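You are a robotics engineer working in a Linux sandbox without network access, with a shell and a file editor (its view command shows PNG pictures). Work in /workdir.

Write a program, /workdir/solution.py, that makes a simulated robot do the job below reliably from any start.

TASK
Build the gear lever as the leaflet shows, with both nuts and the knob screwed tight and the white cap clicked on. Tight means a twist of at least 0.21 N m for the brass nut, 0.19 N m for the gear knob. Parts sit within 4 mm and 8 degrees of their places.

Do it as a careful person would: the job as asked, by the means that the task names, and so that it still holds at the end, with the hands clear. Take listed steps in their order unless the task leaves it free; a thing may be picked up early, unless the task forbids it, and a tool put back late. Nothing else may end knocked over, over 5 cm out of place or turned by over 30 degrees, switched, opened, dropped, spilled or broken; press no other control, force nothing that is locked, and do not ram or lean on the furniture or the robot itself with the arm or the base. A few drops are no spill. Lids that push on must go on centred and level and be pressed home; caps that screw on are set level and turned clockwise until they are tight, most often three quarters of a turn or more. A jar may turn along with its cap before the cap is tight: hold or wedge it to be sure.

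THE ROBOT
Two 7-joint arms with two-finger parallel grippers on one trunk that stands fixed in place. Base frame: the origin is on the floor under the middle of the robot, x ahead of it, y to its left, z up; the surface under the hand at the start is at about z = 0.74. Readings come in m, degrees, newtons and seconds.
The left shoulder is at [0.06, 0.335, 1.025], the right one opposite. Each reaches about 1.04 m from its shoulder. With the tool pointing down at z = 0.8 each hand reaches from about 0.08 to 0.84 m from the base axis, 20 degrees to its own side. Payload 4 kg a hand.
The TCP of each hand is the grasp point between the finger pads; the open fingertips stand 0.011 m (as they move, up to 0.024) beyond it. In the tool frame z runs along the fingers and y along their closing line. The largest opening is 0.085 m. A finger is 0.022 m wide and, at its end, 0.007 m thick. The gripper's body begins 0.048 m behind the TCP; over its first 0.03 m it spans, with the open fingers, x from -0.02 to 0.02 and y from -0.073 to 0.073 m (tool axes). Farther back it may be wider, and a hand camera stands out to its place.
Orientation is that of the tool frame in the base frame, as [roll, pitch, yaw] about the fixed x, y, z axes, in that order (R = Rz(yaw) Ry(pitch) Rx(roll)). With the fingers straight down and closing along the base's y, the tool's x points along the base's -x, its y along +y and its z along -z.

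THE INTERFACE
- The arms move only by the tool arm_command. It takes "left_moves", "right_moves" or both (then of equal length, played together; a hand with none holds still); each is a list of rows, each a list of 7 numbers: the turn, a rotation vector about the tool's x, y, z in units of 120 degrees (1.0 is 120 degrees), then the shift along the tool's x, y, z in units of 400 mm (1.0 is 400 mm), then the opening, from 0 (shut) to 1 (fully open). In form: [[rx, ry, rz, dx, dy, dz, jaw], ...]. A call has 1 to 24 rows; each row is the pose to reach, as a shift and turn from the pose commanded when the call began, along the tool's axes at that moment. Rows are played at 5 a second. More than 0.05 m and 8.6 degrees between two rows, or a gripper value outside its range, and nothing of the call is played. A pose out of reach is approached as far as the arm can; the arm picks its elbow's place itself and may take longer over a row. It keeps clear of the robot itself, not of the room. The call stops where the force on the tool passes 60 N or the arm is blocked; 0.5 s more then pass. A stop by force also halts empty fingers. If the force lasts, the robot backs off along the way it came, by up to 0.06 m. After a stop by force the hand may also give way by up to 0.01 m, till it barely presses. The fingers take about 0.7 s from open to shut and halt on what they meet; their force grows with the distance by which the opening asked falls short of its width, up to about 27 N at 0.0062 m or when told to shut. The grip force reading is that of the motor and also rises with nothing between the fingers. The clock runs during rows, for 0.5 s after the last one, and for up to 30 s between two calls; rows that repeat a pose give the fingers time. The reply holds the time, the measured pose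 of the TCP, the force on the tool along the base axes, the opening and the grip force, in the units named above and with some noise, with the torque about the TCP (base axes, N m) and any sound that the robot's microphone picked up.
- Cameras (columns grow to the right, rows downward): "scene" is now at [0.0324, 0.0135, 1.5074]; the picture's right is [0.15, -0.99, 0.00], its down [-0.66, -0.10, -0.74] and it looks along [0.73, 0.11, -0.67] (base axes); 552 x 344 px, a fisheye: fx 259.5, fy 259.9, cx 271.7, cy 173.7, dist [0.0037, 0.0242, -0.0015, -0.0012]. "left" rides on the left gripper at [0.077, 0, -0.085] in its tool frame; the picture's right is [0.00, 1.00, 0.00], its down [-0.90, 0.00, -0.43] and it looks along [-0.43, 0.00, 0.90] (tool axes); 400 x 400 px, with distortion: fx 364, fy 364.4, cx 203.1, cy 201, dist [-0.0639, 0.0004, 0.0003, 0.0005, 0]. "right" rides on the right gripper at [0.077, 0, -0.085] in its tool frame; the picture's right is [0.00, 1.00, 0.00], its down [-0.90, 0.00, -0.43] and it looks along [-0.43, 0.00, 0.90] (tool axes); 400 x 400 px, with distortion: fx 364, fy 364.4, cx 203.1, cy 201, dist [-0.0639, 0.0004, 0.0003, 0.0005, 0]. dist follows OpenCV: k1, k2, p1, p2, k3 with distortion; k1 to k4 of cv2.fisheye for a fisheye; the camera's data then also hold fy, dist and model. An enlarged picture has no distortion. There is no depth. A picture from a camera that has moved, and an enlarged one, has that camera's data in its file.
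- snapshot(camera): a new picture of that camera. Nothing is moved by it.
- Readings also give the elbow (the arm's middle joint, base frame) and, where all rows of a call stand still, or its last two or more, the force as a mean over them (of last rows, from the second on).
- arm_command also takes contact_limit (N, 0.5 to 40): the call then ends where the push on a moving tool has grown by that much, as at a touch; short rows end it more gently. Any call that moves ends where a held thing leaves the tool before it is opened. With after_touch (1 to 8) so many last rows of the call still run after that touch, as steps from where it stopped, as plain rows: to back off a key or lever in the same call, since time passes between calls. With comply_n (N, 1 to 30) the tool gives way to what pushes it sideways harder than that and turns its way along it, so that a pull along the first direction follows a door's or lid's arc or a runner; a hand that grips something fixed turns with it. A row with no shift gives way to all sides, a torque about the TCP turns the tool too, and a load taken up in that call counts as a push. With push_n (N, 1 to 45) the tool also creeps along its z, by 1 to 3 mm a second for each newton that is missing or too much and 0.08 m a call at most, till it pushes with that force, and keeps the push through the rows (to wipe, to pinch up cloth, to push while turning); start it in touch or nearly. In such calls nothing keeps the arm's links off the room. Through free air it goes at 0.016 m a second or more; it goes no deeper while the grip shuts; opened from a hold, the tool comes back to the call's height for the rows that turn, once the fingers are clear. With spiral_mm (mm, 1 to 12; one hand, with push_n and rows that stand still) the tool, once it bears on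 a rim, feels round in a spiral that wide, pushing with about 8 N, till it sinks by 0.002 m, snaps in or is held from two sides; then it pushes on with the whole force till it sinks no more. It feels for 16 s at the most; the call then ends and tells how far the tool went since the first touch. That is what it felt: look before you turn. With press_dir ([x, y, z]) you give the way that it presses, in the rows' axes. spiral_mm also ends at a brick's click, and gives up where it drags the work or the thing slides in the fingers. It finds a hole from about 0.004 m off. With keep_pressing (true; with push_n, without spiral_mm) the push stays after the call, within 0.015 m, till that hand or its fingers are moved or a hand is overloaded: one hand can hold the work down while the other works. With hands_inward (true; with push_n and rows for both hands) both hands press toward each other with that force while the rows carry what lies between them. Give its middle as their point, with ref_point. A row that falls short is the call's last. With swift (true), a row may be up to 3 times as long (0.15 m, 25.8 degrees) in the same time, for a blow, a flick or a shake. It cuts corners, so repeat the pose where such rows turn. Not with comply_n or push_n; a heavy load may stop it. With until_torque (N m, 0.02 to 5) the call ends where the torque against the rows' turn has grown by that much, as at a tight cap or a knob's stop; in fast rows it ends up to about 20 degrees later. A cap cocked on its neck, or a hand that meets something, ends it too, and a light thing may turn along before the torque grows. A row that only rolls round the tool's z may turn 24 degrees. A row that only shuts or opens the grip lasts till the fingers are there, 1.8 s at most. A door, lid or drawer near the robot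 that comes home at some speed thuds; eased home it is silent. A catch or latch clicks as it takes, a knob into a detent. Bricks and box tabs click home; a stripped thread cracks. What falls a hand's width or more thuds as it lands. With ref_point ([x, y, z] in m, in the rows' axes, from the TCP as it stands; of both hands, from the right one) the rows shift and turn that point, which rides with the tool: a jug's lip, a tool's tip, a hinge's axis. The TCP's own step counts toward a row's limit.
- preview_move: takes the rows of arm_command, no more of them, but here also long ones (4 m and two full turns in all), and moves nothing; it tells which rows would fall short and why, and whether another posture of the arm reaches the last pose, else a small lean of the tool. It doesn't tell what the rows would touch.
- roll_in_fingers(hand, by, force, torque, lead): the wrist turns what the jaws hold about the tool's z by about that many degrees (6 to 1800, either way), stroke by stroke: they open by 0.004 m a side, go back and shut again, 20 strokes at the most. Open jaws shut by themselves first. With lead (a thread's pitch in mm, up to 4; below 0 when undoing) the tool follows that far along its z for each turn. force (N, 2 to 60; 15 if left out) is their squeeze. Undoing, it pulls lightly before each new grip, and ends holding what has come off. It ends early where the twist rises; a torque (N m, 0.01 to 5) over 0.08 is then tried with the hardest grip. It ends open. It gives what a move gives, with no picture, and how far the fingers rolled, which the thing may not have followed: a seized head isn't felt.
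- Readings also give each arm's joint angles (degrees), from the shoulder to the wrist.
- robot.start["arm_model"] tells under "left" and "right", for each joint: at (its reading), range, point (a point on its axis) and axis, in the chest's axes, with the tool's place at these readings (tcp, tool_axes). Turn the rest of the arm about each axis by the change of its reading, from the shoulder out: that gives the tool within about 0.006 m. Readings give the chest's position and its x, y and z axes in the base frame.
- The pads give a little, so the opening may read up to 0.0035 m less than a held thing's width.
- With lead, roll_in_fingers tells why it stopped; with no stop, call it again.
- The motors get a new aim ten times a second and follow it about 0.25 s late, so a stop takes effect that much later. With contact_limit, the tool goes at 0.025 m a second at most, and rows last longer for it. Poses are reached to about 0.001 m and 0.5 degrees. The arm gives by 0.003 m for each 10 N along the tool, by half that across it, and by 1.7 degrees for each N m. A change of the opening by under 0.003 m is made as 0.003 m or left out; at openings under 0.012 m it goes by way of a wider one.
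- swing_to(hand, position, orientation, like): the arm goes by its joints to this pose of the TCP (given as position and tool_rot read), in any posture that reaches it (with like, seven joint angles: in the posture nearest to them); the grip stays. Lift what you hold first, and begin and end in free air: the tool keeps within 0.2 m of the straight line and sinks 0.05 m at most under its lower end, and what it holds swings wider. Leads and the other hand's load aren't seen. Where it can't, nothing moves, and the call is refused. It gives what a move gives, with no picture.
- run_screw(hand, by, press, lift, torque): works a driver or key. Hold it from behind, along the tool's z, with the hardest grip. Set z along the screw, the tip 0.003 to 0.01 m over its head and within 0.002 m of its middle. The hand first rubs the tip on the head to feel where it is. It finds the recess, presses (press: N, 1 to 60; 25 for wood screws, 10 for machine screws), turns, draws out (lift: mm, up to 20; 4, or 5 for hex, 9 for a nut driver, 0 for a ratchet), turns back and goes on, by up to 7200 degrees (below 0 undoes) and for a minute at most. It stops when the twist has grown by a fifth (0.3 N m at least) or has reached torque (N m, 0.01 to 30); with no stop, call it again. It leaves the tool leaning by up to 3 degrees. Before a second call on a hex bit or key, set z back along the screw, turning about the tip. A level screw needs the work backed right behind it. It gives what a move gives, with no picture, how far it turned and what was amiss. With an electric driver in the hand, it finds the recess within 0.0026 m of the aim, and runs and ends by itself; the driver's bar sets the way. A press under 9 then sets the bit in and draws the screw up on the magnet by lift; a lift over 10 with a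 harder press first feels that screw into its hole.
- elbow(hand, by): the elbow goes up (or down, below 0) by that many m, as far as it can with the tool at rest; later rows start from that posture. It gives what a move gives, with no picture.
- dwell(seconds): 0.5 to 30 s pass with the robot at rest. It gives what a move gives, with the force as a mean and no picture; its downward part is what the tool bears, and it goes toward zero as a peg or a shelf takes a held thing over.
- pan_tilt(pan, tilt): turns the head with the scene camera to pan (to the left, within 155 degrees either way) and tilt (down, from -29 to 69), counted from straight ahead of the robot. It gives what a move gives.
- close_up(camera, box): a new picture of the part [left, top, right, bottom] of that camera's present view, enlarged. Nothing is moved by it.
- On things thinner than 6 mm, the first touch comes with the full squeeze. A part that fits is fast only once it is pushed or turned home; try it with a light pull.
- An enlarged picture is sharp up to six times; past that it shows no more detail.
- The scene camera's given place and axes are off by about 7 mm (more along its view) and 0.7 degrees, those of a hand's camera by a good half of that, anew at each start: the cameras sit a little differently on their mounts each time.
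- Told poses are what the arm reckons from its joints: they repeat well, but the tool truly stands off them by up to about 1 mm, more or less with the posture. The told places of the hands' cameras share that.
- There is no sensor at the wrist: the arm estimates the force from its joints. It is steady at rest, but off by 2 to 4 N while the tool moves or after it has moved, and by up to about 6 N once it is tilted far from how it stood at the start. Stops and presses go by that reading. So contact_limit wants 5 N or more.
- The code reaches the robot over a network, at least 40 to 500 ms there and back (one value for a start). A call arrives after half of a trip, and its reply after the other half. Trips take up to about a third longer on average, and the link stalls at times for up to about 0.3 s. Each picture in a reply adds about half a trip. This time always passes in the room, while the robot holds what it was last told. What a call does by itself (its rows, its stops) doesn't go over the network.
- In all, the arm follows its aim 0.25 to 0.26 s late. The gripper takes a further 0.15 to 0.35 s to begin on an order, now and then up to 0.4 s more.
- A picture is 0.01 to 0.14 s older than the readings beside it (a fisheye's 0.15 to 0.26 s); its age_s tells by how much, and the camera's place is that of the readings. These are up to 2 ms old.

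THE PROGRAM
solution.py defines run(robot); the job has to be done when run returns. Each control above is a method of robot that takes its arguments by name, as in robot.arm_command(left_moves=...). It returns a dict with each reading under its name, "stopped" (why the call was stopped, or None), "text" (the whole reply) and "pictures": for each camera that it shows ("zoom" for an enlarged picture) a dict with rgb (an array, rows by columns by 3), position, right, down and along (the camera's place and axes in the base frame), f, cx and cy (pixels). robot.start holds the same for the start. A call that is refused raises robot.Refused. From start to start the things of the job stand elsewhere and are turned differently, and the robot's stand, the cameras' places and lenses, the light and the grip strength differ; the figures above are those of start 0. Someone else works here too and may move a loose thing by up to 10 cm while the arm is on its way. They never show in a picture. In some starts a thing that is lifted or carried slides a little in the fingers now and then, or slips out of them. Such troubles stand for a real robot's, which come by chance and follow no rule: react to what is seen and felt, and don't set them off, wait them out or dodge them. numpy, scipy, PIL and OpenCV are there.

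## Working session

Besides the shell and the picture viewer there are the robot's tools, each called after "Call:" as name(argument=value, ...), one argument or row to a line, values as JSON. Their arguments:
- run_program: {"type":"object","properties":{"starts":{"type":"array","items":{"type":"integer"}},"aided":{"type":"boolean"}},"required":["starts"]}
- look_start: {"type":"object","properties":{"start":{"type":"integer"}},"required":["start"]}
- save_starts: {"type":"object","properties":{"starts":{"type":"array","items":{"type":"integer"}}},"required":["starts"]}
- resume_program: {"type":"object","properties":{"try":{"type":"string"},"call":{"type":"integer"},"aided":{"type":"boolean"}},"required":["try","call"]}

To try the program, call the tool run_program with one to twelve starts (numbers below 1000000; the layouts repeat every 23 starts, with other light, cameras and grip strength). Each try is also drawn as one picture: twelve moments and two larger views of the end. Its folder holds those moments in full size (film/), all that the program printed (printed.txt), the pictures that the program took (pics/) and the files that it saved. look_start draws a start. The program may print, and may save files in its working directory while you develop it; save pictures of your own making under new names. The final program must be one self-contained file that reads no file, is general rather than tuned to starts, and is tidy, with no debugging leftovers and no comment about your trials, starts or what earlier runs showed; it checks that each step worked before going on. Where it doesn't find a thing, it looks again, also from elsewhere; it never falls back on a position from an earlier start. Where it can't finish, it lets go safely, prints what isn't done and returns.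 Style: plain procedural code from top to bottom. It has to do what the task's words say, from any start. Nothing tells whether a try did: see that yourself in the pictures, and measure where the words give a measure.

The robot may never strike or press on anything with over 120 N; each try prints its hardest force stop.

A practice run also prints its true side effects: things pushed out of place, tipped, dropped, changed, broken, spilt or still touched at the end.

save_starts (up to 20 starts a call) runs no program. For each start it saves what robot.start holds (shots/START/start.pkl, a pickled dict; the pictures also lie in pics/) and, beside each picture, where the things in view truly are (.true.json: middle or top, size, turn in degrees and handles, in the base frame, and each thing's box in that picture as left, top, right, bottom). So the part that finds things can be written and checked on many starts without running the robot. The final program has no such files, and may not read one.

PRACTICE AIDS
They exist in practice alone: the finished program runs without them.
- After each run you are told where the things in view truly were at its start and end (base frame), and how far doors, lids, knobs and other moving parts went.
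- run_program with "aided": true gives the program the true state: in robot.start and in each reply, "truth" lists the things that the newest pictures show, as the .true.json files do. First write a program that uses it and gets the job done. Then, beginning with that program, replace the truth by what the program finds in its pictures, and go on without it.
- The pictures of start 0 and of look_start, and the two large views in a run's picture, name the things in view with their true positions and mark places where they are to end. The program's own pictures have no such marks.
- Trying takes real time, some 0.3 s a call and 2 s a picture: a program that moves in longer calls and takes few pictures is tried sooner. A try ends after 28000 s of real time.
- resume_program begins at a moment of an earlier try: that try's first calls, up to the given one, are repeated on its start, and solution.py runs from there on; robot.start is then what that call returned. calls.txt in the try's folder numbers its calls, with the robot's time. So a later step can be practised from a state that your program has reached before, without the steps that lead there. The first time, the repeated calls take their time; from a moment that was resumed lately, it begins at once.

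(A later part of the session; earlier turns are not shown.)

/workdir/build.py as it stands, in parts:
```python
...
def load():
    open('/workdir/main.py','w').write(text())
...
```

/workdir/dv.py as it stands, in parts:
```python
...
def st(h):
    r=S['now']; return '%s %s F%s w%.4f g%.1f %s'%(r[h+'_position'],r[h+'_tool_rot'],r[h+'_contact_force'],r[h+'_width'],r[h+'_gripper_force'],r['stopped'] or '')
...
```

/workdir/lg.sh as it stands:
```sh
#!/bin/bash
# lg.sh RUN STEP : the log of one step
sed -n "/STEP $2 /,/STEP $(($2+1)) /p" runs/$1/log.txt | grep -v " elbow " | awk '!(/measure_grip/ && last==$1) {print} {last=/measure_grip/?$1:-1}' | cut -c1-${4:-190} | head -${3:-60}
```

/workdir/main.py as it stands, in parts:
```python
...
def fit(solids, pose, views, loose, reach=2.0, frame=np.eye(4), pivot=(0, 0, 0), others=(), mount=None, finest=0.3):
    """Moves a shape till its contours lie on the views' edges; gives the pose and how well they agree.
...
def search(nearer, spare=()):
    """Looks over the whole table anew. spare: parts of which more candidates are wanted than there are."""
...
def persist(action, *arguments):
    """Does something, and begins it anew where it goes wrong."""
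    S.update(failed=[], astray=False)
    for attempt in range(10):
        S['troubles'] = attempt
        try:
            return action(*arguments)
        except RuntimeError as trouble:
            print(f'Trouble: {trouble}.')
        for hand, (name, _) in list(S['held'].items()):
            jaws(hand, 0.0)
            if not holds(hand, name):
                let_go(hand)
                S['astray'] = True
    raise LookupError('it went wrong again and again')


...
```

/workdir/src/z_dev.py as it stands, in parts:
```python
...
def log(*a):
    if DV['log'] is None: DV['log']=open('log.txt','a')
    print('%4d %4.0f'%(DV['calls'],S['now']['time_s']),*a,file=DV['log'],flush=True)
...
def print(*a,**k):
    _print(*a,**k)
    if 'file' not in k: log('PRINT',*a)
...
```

View /tmp/s.png

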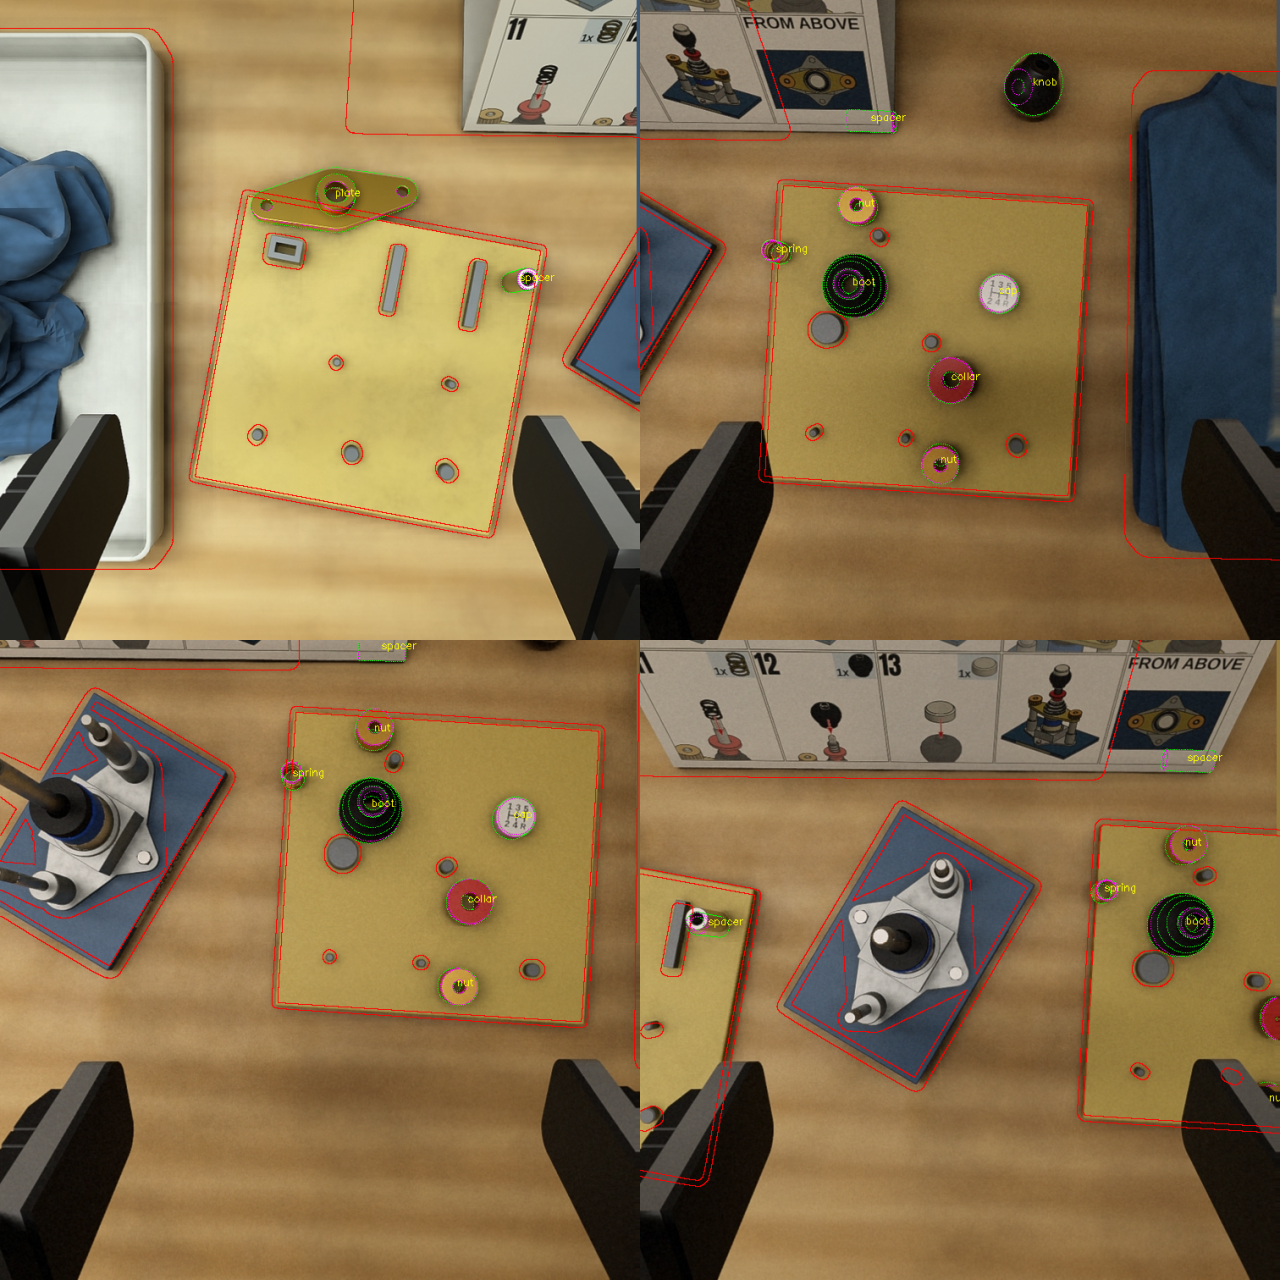

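```bash
cd /workdir; cat > /tmp/sc.py <<'EOF'
import re,glob,collections,numpy as np
T=collections.defaultdict(list);G=collections.defaultdict(list)
for f in glob.glob('runs/02[3-9]*/log.txt')+glob.glob('runs/03*/log.txt'):
    for l in open(f):
        m=re.search(r'fit(\d+) refind ([a-z ]+) ([\d.]+) (\d) views.*err\[(.*?)\] tilt ([\d.]+)/(\d+)',l)
        if m:
            e=np.linalg.norm(np.array(m[5].split(),float))
            (T if e<5 else G)[m[2]].append((float(m[3]),int(m[4]),round(e),f.split('/')[1][:3]+'_'+f.split('start')[1][:-8]+':'+m[1]))
for n in T:
    print(n,len(T[n]),'true low',[(s,v,w) for s,v,e,w in sorted(T[n])[:4]],'| ghost high',sorted(G[n])[::-1][:5])
EOF
python3 /tmp/sc.py; cat > /tmp/lf.py <<'EOF'
import sys; sys.path.insert(0,'/workdir')
exec(open('/tmp/st.py').read().split("if __name__")[0])
for run in sorted(glob.glob('runs/02[3-9]*')):
    o=[]
    for f in sorted(glob.glob(run+'/stock*.pkl'),key=lambda f:int(f.split('stock')[1][:-4]))[:3]:
        F=pickle.load(open(f,'rb'))['fixtures']
        o.append(' '.join('%s %s'%(n[0],(F[n][:2,3]*1000).round().astype(int)) if n in F else n[0]+' -' for n in ('leaflet','tray','shirts')))
    print(run[5:],int(run.split('start')[1])%23,' | '.join(o))
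EOF
python3 /tmp/lf.py | sort -k2,2n
```

```text
cream seat 24 true low [(0.42, 6, '025_29:2'), (0.47, 3, '025_29:1'), (0.51, 3, '023_5:1'), (0.52, 3, '025_26:12')] | ghost high [(0.4, 3, 405, '025_24:5'), (0.36, 3, 420, '025_24:1'), (0.31, 6, 404, '025_24:6'), (0.31, 3, 455, '025_24:3'), (0.28, 6, 462, '025_24:4')]
lever 25 true low [(0.36, 3, '023_4:15'), (0.39, 6, '023_4:16'), (0.44, 3, '025_26:22'), (0.5, 6, '025_26:23')] | ghost high []
knob 12 true low [(0.66, 3, '024_10:31'), (0.68, 3, '024_0:102'), (0.69, 3, '025_32:154'), (0.7, 3, '023_4:199')] | ghost high []
cap 22 true low [(0.58, 3, '025_32:167'), (0.6, 3, '023_5:171'), (0.62, 3, '025_25:180'), (0.62, 3, '024_5:40')] | ghost high [(0.0, 3, 85, '025_32:169')]
blue seat 16 true low [(0.57, 3, '025_29:35'), (0.63, 3, '023_7:34'), (0.63, 3, '025_32:34'), (0.65, 3, '023_8:41')] | ghost high []
cushion 15 true low [(0.6, 3, '023_5:38'), (0.6, 3, '023_7:45'), (0.6, 3, '025_26:51'), (0.6, 3, '025_33:47')] | ghost high []
spacer 49 true low [(0.42, 3, '025_29:67'), (0.49, 6, '025_29:68'), (0.5, 3, '023_8:85'), (0.51, 3, '023_8:87')] | ghost high [(0.4, 6, 222, '025_24:99'), (0.4, 6, 221, '025_24:96'), (0.4, 3, 220, '025_24:92'), (0.4, 3, 210, '025_24:71'), (0.39, 6, 223, '025_24:90')]
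plate 20 true low [(0.51, 3, '025_26:96'), (0.58, 3, '023_5:69'), (0.58, 3, '025_30:88'), (0.59, 3, '025_31:107')] | ghost high [(0.16, 3, 312, '025_26:127'), (0.16, 3, 295, '025_26:129'), (0.16, 3, 289, '025_26:139'), (0.15, 3, 311, '025_26:113'), (0.15, 3, 307, '025_26:138')]
nut 73 true low [(0.0, 0, '023_2:97'), (0.48, 3, '023_2:196'), (0.49, 3, '023_1:96'), (0.51, 3, '025_32:108')] | ghost high [(0.26, 6, 74, '023_1:109'), (0.26, 3, 71, '023_1:108')]
boot 20 true low [(0.44, 3, '025_31:141'), (0.44, 6, '023_1:123'), (0.46, 3, '023_1:122'), (0.46, 3, '025_33:112')] | ghost high [(0.19, 3, 10, '024_0:72'), (0.05, 3, 603, '025_25:134')]
collar 13 true low [(0.62, 3, '023_1:136'), (0.62, 3, '025_32:132'), (0.66, 3, '023_4:177'), (0.67, 3, '025_29:120')] | ghost high [(0.47, 3, 89, '025_33:120'), (0.12, 6, 89, '025_33:121'), (0.0, 3, 89, '023_5:116'), (0.0, 3, 87, '023_4:176')]
spring 14 true low [(0.34, 6, '023_1:166'), (0.36, 3, '023_1:165'), (0.54, 3, '023_1:182'), (0.56, 3, '023_4:188')] | ghost high [(0.38, 3, 489, '023_1:280'), (0.34, 3, 258, '023_1:212'), (0.32, 3, 257, '023_1:209'), (0.3, 6, 253, '023_1:217'), (0.3, 6, 250, '023_1:234')]
024_start0 0 l [789  18] t [648 601] s [ 630 -546] | l [789  18] t [648 601] s [ 629 -546] | l - t [648 601] s [ 629 -546]
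023_start1 1 l [ 830 -199] t [696 451] s [ 674 -697] | l [ 830 -199] t [696 451] s [ 674 -697] | l [ 830 -199] t [696 451] s [ 674 -697]
025_start24 1 l [832 -66] t [697 450] s [ 680 -696] | l [832 -66] t [697 450] s [ 680 -696] | l - t [697 450] s [ 680 -696]
023_start2 2 l [882 -88] t [748 499] s [ 730 -645]
024_start2 2 l [881 -88] t [748 499] s [ 730 -645]
025_start25 2 l [881 -86] t [749 501] s [ 730 -646] | l - t [749 501] s [ 734 -646] | l - t [749 501] s [ 734 -646]
024_start3 3 l [837  -1] t [700 602] s [ 679 -546]
025_start26 3 l [838   0] t [696 601] s [ 681 -548] | l - t [696 601] s [ 681 -548] | l [838   0] t [696 601] s [ 681 -548]
023_start4 4 l [791 -23] t [647 550] s [ 610 -596] | l [791 -23] t [647 550] s [ 610 -596] | l [791 -23] t [647 550] s [ 610 -596]
024_start4 4 l [791 -11] t [647 550] s [ 610 -596]
023_start5 5 l [832 -29] t [699 654] s [ 680 -497] | l [832 -29] t [699 654] s [ 680 -497]
024_start5 5 l [832 -29] t [699 654] s [ 679 -496]
025_start29 6 l [767 -31] t [646 600] s [ 612 -547]
023_start7 7 l [784   0] t [649 450] s [ 624 -696] | l [784   0] t [649 450] s [ 624 -696] | l - t [649 450] s [ 624 -696]
025_start30 7 l [782   2] t [648 453] s [ 627 -697]
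023_start8 8 l [844  21] t [698 601] s [ 679 -545] | l [844  21] t [698 601] s [ 679 -545] | l - t [698 601] s [ 679 -545]
024_start8 8 l [844  20] t [698 600] s [ 679 -545] | l [844  20] t [698 600] s [ 679 -545]
025_start31 8 l [846  19] t [697 602] s [ 680 -547] | l - t [697 602] s [ 680 -547] | l [846  19] t [697 602] s [ 680 -547]
025_start32 9 l [ 843 -166] t [698 500] s [ 677 -645] | l - t [698 500] s [ 677 -645]
023_start10 10 l [777  79] t [647 550] s [ 607 -594]
024_start10 10 l [777  80] t [648 550] s [ 629 -594]
025_start33 10 l [778  72] t [648 552] s [ 630 -596] | l [778  72] t [648 552] s [ 630 -596]
023_start11 11 l [781  12] t [646 600] s [ 630 -546] | l [781  12] t [646 600] s [ 630 -546] | l [781  12] t [646 600] s [ 630 -546]
024_start11 11 l [781  12] t [647 600] s [ 630 -546]
```

```bash
cd /workdir; for k in 25 29 30 31 32 33; do echo "== $k"; grep -E "STEP|PRINT|hand_over|set_down|search|peck|push_down|spiral|ARRIVE|swing_to|work" runs/025_start$k/log.txt | awk '{ $1=""; print }' | sed -e 's/ cpu.*//' -e 's/ \[.*//' -e 's/Trouble: //' -e 's/: stopped in row.*held thing.*/ SLIP/' -e 's/STEP //' -e 's/PRINT //' | cut -c1-70 | tr '\n' ';'; echo; done; grep -h twists runs/025_start{25,29,30,31,32,33}/log.txt | sed -e 's/\/-\?[0-9.]*//g' | cut -c1-330
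```

```text
== 25
 116 0 cream seat; 204 1 lever; 235 hand_over; 329 swing_to left {}; 355 2 blue seat; 432 3 cushion; 486 4 spacer; 536 5 spacer; 587 6 plate; 628 ARRIVE the left hand was stopped: stopped in row 23 (left hand): ; 628 the left hand was stopped SLIP; 630 push_down; 648 work right sweep 0 lean 12; 678 search; 824 7 nut; 909 work right sweep 60 lean 8; 1289 8 nut; 1327 ARRIVE the right hand was stopped: stopped in row 5 (right hand); 1327 the right hand was stopped SLIP; 1354 search; 1479 hand_over; 1538 work right sweep 90 lean 0; 1742 9 boot; 1755 search; 1856 set_down; 1924 10 collar; 1973 11 spring; 2025 12 knob; 2088 work right sweep 180 lean 0; 2270 13 cap;
== 29
 86 0 cream seat; 183 1 lever; 211 hand_over; 263 ARRIVE the left hand fell short of its aim; 302 2 blue seat; 352 3 cushion; 400 4 spacer; 457 5 spacer; 543 6 plate; 596 7 nut; 662 work left sweep 90 lean 0; 855 8 nut; 917 work left sweep 90 lean 0; 1093 9 boot; 1148 arm_command right {'push_n': 10, 'spiral_mm': 4} stopped in row ; 1151 10 collar; 1192 11 spring; 1236 12 knob; 1293 work left sweep 180 lean 0; 1461 13 cap; 1522 work left sweep 0 lean 0; 1532 The gear lever is built.;
== 30
 96 0 cream seat; 159 the cream seat is no longer where it was.; 213 1 lever; 251 hand_over; 266 the lever is no longer where it was.; 267 hand_over; 334 swing_to left {}; 356 2 blue seat; 383 swing_to left {}; 428 3 cushion; 483 4 spacer; 537 5 spacer; 584 6 plate; 637 7 nut; 705 work right sweep 90 lean 0; 923 8 nut; 971 work right sweep 90 lean 0; 1168 9 boot; 1238 10 collar; 1285 11 spring; 1327 12 knob; 1378 work right sweep 180 lean 0; 1524 13 cap; 1570 work right sweep 0 lean 0; 1580 The gear lever is built.;
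== 31
 82 0 cream seat; 159 1 lever; 192 hand_over; 216 the lever is no longer where it was.; 217 hand_over; 239 hand_over; 332 2 blue seat; 374 ARRIVE the left hand was stopped: stopped in row 11 (left hand): ; 374 the left hand was stopped SLIP; 377 push_down; 383 work left sweep 0 lean 0; 403 search; 426 swing_to left {}; 545 3 cushion; 596 4 spacer; 640 5 spacer; 640 search; 730 set_down; 786 6 plate; 831 7 nut; 905 work left sweep 90 lean 7; 1209 8 nut; 1281 work left sweep 90 lean 0; 1451 9 boot; 1547 10 collar; 1594 11 spring; 1641 12 knob; 1698 work left sweep 180 lean 0; 1847 13 cap; 1879 ARRIVE the right hand was stopped: stopped in row 4 (right hand); 1879 the right hand was stopped SLIP; 1908 search; 1951 the cap is not to be found.; 1984 search; 2073 work left sweep 0 lean 0; 2084 The gear lever is built.;
== 32
 104 0 cream seat; 198 1 lever; 245 hand_over; 332 ARRIVE the left hand fell short of its aim; 337 ARRIVE the left hand fell short of its aim; 340 ARRIVE the left hand fell short of its aim; 366 2 blue seat; 424 3 cushion; 476 4 spacer; 517 set_down; 599 5 spacer; 636 set_down; 704 6 plate; 766 7 nut; 826 work right sweep 90 lean 0; 1023 8 nut; 1088 work right sweep 90 lean 0; 1297 9 boot; 1354 arm_command right {'push_n': 10, 'spiral_mm': 4} stopped in row ; 1372 the boot does not show in its place.; 1372 push_down; 1385 work right sweep 0 lean 0; 1397 arm_command right {'push_n': 8, 'spiral_mm': 2} stopped in row 2; 1416 10 collar; 1466 11 spring; 1506 12 knob; 1574 work right sweep 180 lean 0; 1728 13 cap; 1766 the fingers missed the cap.; 1778 search; 1902 work right sweep 0 lean 0; 1910 The gear lever is built.;
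== 33
 104 0 cream seat; 192 1 lever; 232 hand_over; 363 2 blue seat; 428 3 cushion; 492 4 spacer; 539 5 spacer; 591 6 plate; 652 7 nut; 727 work left sweep 90 lean 0; 923 8 nut; 999 work right sweep 90 lean 0; 1201 9 boot; 1283 10 collar; 1326 search; 1454 11 spring; 1504 12 knob; 1536 hand_over; 1602 work right sweep 180 lean 0; 1763 13 cap; 1825 work right sweep 0 lean 0; 1836 The gear lever is built.;
 634 1289   twists 60 60 60 60 60 60 60 60 60 60 60 60 60 60 60 60 60 60 60 60 60 60 60 60 60 60 60 60 60 60 60 60 60 60 60 60 ?*1 ?*4 60 59 59 60 60 60 59
 865 1742   twists 90 90 90 90 90 90 90 90 90 90 90 90 90 90 90 90 90 90 90 90 90 90 90 89 ?*3 ?*4 90 90 90 90 90
1123 2270   twists 180 180 180 180 180 180 180 180 180 180 180 179 ?*3 ?*12 179 179 179 179
 517  855   twists 90 90 90 90 90 90 90 90 90 90 90 91 90 90 90 90 90 90 90 91 90 90 90 90 ?*5 ?*15 90 90 90 90 90
 666 1093   twists 90 90 90 90 90 90 90 90 90 90 90 90 90 90 90 90 90 90 90 90 90 91 90 90 ?*26 ?*1 90 89 89 89 90
 871 1461   twists 180 180 180 181 180 180 180 180 180 180 180 180 ?*8 ?*18 180 179 180 179
 530  923   twists 90 90 90 90 90 90 90 90 90 90 90 90 90 90 90 90 90 90 90 90 90 90 90 90 ?*24 ?90 ?90 ?*14 ?90 ?*18 ?90 ?*17 ?*33 90 90 90 90 90
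 691 1168   twists 90 90 90 90 90 90 90 90 90 90 90 90 90 90 90 90 90 90 90 90 90 90 90 90 ?*40 ?*16 90 90 90 90 90
 883 1524   twists 180 180 180 180 180 180 180 180 180 180 180 180 ?*9 ?*11 180 *106 180 180
 719 1209   twists 90 90 90 90 90 90 90 90 90 90 90 90 90 90 90 90 90 90 90 90 90 90 90 90 ?*4 ?*5 90 90 90 90 89
 860 1451   twists 90 90 90 91 90 90 90 90 90 90 90 90 90 90 90 90 90 90 90 91 90 90 90 90 ?*3 ?*5 89 90 90 90 90
1068 1847   twists 180 180 180 180 180 180 180 180 180 180 180 179 ?*3 ?*13 180 179 179 179
 537 1023   twists 90 90 90 90 89 90 90 90 90 90 90 90 90 89 90 89 90 89 90 90 90 90 90 89 ?*2 ?*1 90 90 89 90 90
 691 1297   twists 90 90 90 90 90 90 90 90 91 90 90 90 90 90 90 90 90 90 90 90 90 90 90 90 ?*2 ?*1 90 90 90 90 90
 896 1728   twists 180 180 180 180 180 180 180 180 180 180 180 179 ?*4 ?*10 179 179 179 179
 473  923   twists 90 90 90 90 90 90 90 90 90 90 90 90 90 90 90 90 90 90 90 90 90 91 90 90 ?*1 ?*7 90 90 90 90 89
 613 1201   twists 90 90 90 90 90 90 90 90 90 90 90 90 90 90 90 91 90 90 90 90 90 90 90 90 ?*5 ?*15 90 90 90 90 90
 885 1763   twists 180 180 180 180 180 180 180 180 180 180 180 179 ?*4 ?*11 179 180 179 180
```

```bash
cd /workdir; grep -h -B1 -A0 "stop:" runs/025_*/log.txt | cut -c1-300; for d in runs/02[45]_*; do echo -n "${d:5} $(grep -h 'took' $d/log.txt | awk '{print $(NF-3)}' | sort -n | sed -n '1p;$p' | tr '\n' ' ') nut: $(grep -h 'took nut' $d/log.txt | awk '{print $(NF-3)}' | tr '\n' ' '); "; done; echo; ./lg.sh 025_start30 1 34 200 | tail -27;  ./lg.sh 025_start31 1 26 200 | tail -19
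```

```text
 874 1504     arm_command right {} stopped in row 6 (right hand): the held thing left the tool; the commanded pose is now the measured one [] [599.9 -124.8 931.2] [2.9, -0.5, 0.3]
 876 1507   stop: stopped in row 6 (right hand): the held thing left the tool; the commanded pose is now the measured one w 0.0432 [2.9, -0.5, 0.3]
024_start0 25.9 27.4  nut: ; 024_start10 39.5 40.2  nut: ; 024_start11 33.2 34.0  nut: ; 024_start2 31.4 32.1  nut: 31.9 32.1 ; 024_start3 22.7 22.9  nut: 22.7 22.7 22.7 22.9 ; 024_start4 27.3 28.1  nut: 27.3 28.1 ; 024_start5 35.5 36.0  nut: ; 024_start8 32.7 32.9  nut: 32.9 32.8 ; 025_start24 39.3 40.3  nut: ; 025_start25 36.6 43.3  nut: 42.8 42.6 43.0 42.9 ; 025_start26 40.1 41.2  nut: ; 025_start29 28.2 29.4  nut: 28.7 28.6 ; 025_start30 20.3 21.4  nut: 20.8 20.8 ; 025_start31 30.8 32.4  nut: 31.5 31.8 ; 025_start32 41.4 43.2  nut: 42.5 42.8 ; 025_start33 28.3 29.4  nut: 28.9 28.5 ; 
 137  251  seating left 350.5
 137  251  hand_over
 141  262   fit21 measure_grip lever 0.62 moved [-1.5 -1.0 -0.1] [ 0.   0.1 -0.8] err[-1.9 -1.2 -0.8] tilt 30.1/29
 141  262  take right lever slant 0 lean 28 tip 103.7 clearance 7
 144  266   fit24 take lever 0.23 moved [-2.7 0.4 -1.4] [-1.2  0.4  1. ] err[0.3 1.6 -0.5] tilt 28.4/29
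 144  266 PRINT Trouble: the lever is no longer where it was.
 147  267   fit25 measure_grip lever 0.72 moved [-0.0 0.1 0.0] [-0.   0.1  0.2] err[-0.4 -1.3 -3.1] tilt 28.4/29
 147  267  seating left 350.9
 147  267  hand_over
 151  273   fit28 measure_grip lever 0.72 moved [0.0 0.3 -0.0] [ 0.  0. -0.] err[0.5 -1.1 -2.8] tilt 29.9/31
 151  273  take right lever slant 0 lean 30 tip 103.7 clearance 7
 154  276   fit31 take lever 0.61 moved [-2.5 -2.6 -1.2] [-0.4  0.7  0.4] err[-0.1 -1.3 -0.2] tilt 30.5/31
 159  284   feel short 0.0 dz -0.9
 160  285   took lever w 12.0 20.7 [2.3, 1.2, 0.8]
 164  288   fit32 measure_grip lever 0.67 moved [-0.1 -0.3 0.0] [-0.2  0.1  0. ] err[0.6 -1.8 -0.6] tilt 30.8/31
 164  288  seating right 0.1
 168  295   fit35 measure_grip lever 0.60 moved [-1.1 0.1 0.0] [-0.2 -0.  -0. ] err[-0.3 -1.3 -1.3] tilt 0.1/1
 169  295   fit38 find_housing housing 0.58 moved [-0.9 -0.9 -0.0] [-0.   0.  -0.1] err[-1.0 -0.5] yaw 103.1/103.0
 179  313   fit39 sight_tang housing 0.57 moved [-2.8 2.3 2.4] [ 0.1 -0.   0.2] err[2.5 2.2] yaw 102.9/103.0
 179  313   fit40 sight_tang lever 0.75 moved [1.1 -0.3 0.8] [ 0.4 -0.2 -0.3] err[-1.1 2.1 1.8] tilt 0.6/1
 179  313   fit41 sight_tang lever 0.64 moved [0.2 0.2 0.7] [ 0.3  0.1 -0.2] err[-1.0 2.3 1.6] tilt 0.8/1
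 179  313   tang at [-0.6 -0.3 58.8] spin -54.7 axis [0.8 0.2] true spin -52.0
 187  334     swing_to left {}  [] [500.2 250.2 1040.0] [1.1, -0.6, -1.1]
 192  345   fit42 sight_tang housing 0.55 moved [-2.5 2.4 2.0] [ 0.  -0.1  0.3] err[2.0 2.2] yaw 102.9/103.0
 192  345   fit43 sight_tang lever 0.65 moved [1.0 -1.7 -1.3] [ 0.1 -0.4 -0.1] err[-0.6 1.8 1.5] tilt 0.8/1
 192  345   fit44 sight_tang lever 0.52 moved [0.5 -0.2 0.4] [-0.1 -0.2 -0.2] err[-0.7 1.9 1.1] tilt 0.6/1
 192  345   tang at [-2.3 2.4 58.8] spin -175.4 axis [-0.2 -0.6] true spin -177.0
 117  192  seating left 339.5
 117  192  hand_over
 123  210   fit18 measure_grip lever 0.38 moved [-0.1 1.1 0.0] [-0.   0.2  0.8] err[-0.2 0.4 -3.2] tilt 0.6/9
 123  210  take right lever slant 90 lean 88 tip 103.7 clearance 7
 126  216   fit23 take lever 0.22 moved [-0.1 2.0 0.9] [ 0.4 -0.6  2.9] err[-0.0 -0.7 4.2] tilt 4.3/9
 126  216 PRINT Trouble: the lever is no longer where it was.
 129  217   fit24 measure_grip lever 0.53 moved [0.4 0.3 -0.0] [-0.   0.  -0.5] err[-0.1 0.7 -4.5] tilt 2.3/9
 129  217  seating left 342.5
 129  217  hand_over
 133  223   fit27 measure_grip lever 0.55 moved [-0.1 0.1 -0.0] [ 0. -0. -0.] err[-1.0 0.9 -4.2] tilt 0.4/7
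 133  223  take right lever slant 90 lean 90 tip 103.7 clearance 7
 136  228   fit30 take lever 0.35 moved [-0.0 1.1 -2.0] [0.  1.1 2.1] err[0.7 -0.3 2.1] tilt 2.5/7
 141  234   feel short 0.0 dz -0.4
 142  235   took lever w 12.0 31.5 [1.5, 0.1, 2.4]
 146  239   fit31 measure_grip lever 0.45 moved [-1.0 -0.3 -0.0] [ 0.   0.1 -1.1] err[-1.0 -0.6 2.3] tilt 1.8/6
 146  239  seating right 341.8
 146  239  hand_over
 151  248   fit34 measure_grip lever 0.40 moved [0.1 0.0 -0.1] [0.  0.1 0.7] err[1.1 -0.4 0.2] tilt 30.3/30
 151  248  take left lever slant 0 lean 30 tip 120.6 clearance 7
```

```bash
cd /workdir; ./lg.sh 025_start32 9 30 330 | tail -22; ./lg.sh 025_start29 9 30 330 | tail -9; grep -A1 "ARRIVE the left hand fell" runs/025_start32/log.txt runs/025_start29/log.txt | cut -c20-330
```

```text
 712 1334   fit123 measure_grip boot 0.25 moved [-0.5 0.4 0.0] [-0.  -0.  -0.1] err[-1.5 0.0 -0.2] tilt 0.3/2
 713 1334   fit124 find_housing housing 0.53 moved [0.1 0.2 0.0] [ 0.  -0.  -0.1] err[-0.1 -0.3] yaw 89.4/-90.0
 714 1334   fit125 aim lever 0.52 moved [-0.1 0.2 -0.0] [0.1 0.  0. ] err[-0.3 -1.0 0.0] tilt 0.1/0
 717 1342     arm_command right {'contact_limit': 10} stopped in row 12 (right hand): the force on the tool changed by as much as was asked; the commanded pose now lies on the row's line, as far along as the tool got [] [640.9 -87.2 894.8] [-2.1, -0.1, 0.6]
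 717 1342   feel short 31.5 dz 31.5
 718 1354     arm_command right {'push_n': 10, 'spiral_mm': 4} stopped in row 2 (right hand): it sank and bears again, or is held from two sides; the commanded pose is now the measured one ['stopped in row 2 (right hand): it sank and bears again, or is held from two sides; the commanded pose is now the measured one'] [640.2 -92.
 719 1355   feel short 0.0 dz -0.8
 719 1355   lowered True foot [-5.0 -0.8 11.9] [-0.1, 1.5, -0.4]
 722 1358   fit126 shows boot 0.23 moved [1.0 0.4 -1.0] [0.1 1.2 0. ] err[2.4 0.3 9.3] tilt 1.2/2
 729 1372   fit127 in_place housing 0.43 moved [-0.2 -0.5 -0.2] [ 0. -0.  0.] err[-0.7 -0.2] yaw 89.4/-90.0
 729 1372   fit128 shows boot 0.17 moved [0.4 0.3 0.2] [-1.1 -1.9 -2.2] err[-8.9 0.8 5.1] tilt 3.1/2
 729 1372 PRINT Trouble: the boot does not show in its place.
 729 1372  push_down
 731 1380   fit129 find_housing housing 0.51 moved [-0.0 0.5 0.0] [0. 0. 0.] err[-0.2 -0.2] yaw 89.4/-90.0
 735 1385   work right sweep 0 lean 0 [25.5 48.8  8.1 44.3 -6.1 87.4 69.3]
 736 1390     arm_command right {'contact_limit': 8} stopped in row 18 (right hand): the force on the tool changed by as much as was asked; the commanded pose now lies on the row's line, as far along as the tool got [] [641.4 -87.5 891.6] [0.0, -0.5, 2.3]
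 736 1390   feel short 5.1 dz 5.0
 737 1397     arm_command right {'push_n': 8, 'spiral_mm': 2} stopped in row 2 (right hand): it sank and bears again, or is held from two sides; the commanded pose is now the measured one ['stopped in row 2 (right hand): it sank and bears again, or is held from two sides; the commanded pose is now the measured one'] [641.8 -84.4
 738 1398   feel short 0.0 dz 0.4
 747 1416   fit130 in_place housing 0.48 moved [-0.2 -0.6 -0.1] [ 0. -0. -0.] err[-0.8 -0.0] yaw 89.4/-90.0
 747 1416   fit131 shows boot 0.49 moved [-0.4 0.4 -0.1] [0.3 1.2 0. ] err[-1.0 -1.0 -0.8] tilt 1.2/0
 747 1416 STEP 10 collar cpu 226
 690 1131   fit117 find_housing housing 0.62 moved [1.2 1.9 -0.0] [0.  0.  0.2] err[1.2 -0.3] yaw 168.5/-12.0
 691 1131   fit118 aim lever 0.58 moved [0.3 -0.2 -0.0] [-0.1 -0.1  0. ] err[1.3 0.3 -0.1] tilt 0.2/0
 697 1140     arm_command right {'contact_limit': 10} stopped in row 11 (right hand): the force on the tool changed by as much as was asked; the commanded pose now lies on the row's line, as far along as the tool got [] [601.4 49.1 896.3] [-0.9, 1.2, 1.7]
 697 1140   feel short 32.6 dz 32.6
 698 1148     arm_command right {'push_n': 10, 'spiral_mm': 4} stopped in row 2 (right hand): it sank and bears again, or is held from two sides; the commanded pose is now the measured one ['stopped in row 2 (right hand): it sank and bears again, or is held from two sides; the commanded pose is now the measured one'] [599.3 47.8
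 699 1148   feel short 0.0 dz -0.1
 699 1148   lowered True foot [0.4 0.2 11.0] [-0.4, 2.0, 0.3]
 702 1151   fit119 shows boot 0.52 moved [-0.1 0.7 -0.4] [-0.6 -0.7 -0. ] err[1.1 1.0 -0.5] tilt 0.9/0
 702 1151 STEP 10 collar cpu 219
g.txt: 171  332   ARRIVE the left hand fell short of its aim ['reach_for', 'travel', 'look_round', 'sight_tang'] miss [-82 148 -160] [20. -1. -3.] from [-25.2  52.7 -65.8  93.9  23.5  35.8 173.5] to [ 16.6  33.3 -57.   65.4  50.5  77.9 138.3] goal [528 -102 908] [ 0.57  0.21 -0.79] (array([0.04281667]), array(
g.txt-         51.17497481,  64.99293117, 118.35307509]]))

g.txt: 175  337   ARRIVE the left hand fell short of its aim ['reach_for', 'travel', 'look_round', 'sight_tang'] miss [-101 280 -91] [  -6.   65. -126.] from [ 28.   26.8 -30.8  66.   33.6  70.4 147. ] to [ 28.6  25.9 -31.3  62.3  32.9  74.9 148. ] goal [654 41 888] [ 0.14 -0.83 -0.54] (array([0.]), array([[ -
g.txt-        -67.6499538 ,  52.66412594,  42.27971792]]))
g.txt: 177  340   ARRIVE the left hand fell short of its aim ['reach_for', 'travel', 'look_round', 'sight_tang'] miss [-91 -295 -31] [ -3.  50. 135.] from [ 28.6  25.9 -31.3  62.3  32.9  74.9 148. ] to [ 19.5  26.7 -31.4  65.5  30.7  68.8 154.7] goal [541 -170 886] [ 0.78  0.36 -0.51] (array([0.]), array([[ 65
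g.txt-         68.27559116,  81.83444661, -38.68481692]]))

g.txt: 158  263   ARRIVE the left hand fell short of its aim ['reach_for', 'travel', 'look_round', 'sight_tang'] miss [158 147 -36] [   7.   46. -109.] from [  10.7   27.4   23.9  113.6  -66.2   59.8 -111.8] to [  8.3  46.8 -75.4  75.8  55.9 117.3  39.6] goal [482 -2 889] [ 0.66  0.53 -0.53] (array([2.37724999
g.txt-         63.04974092,  81.5366948 , 137.37967191]]))
```

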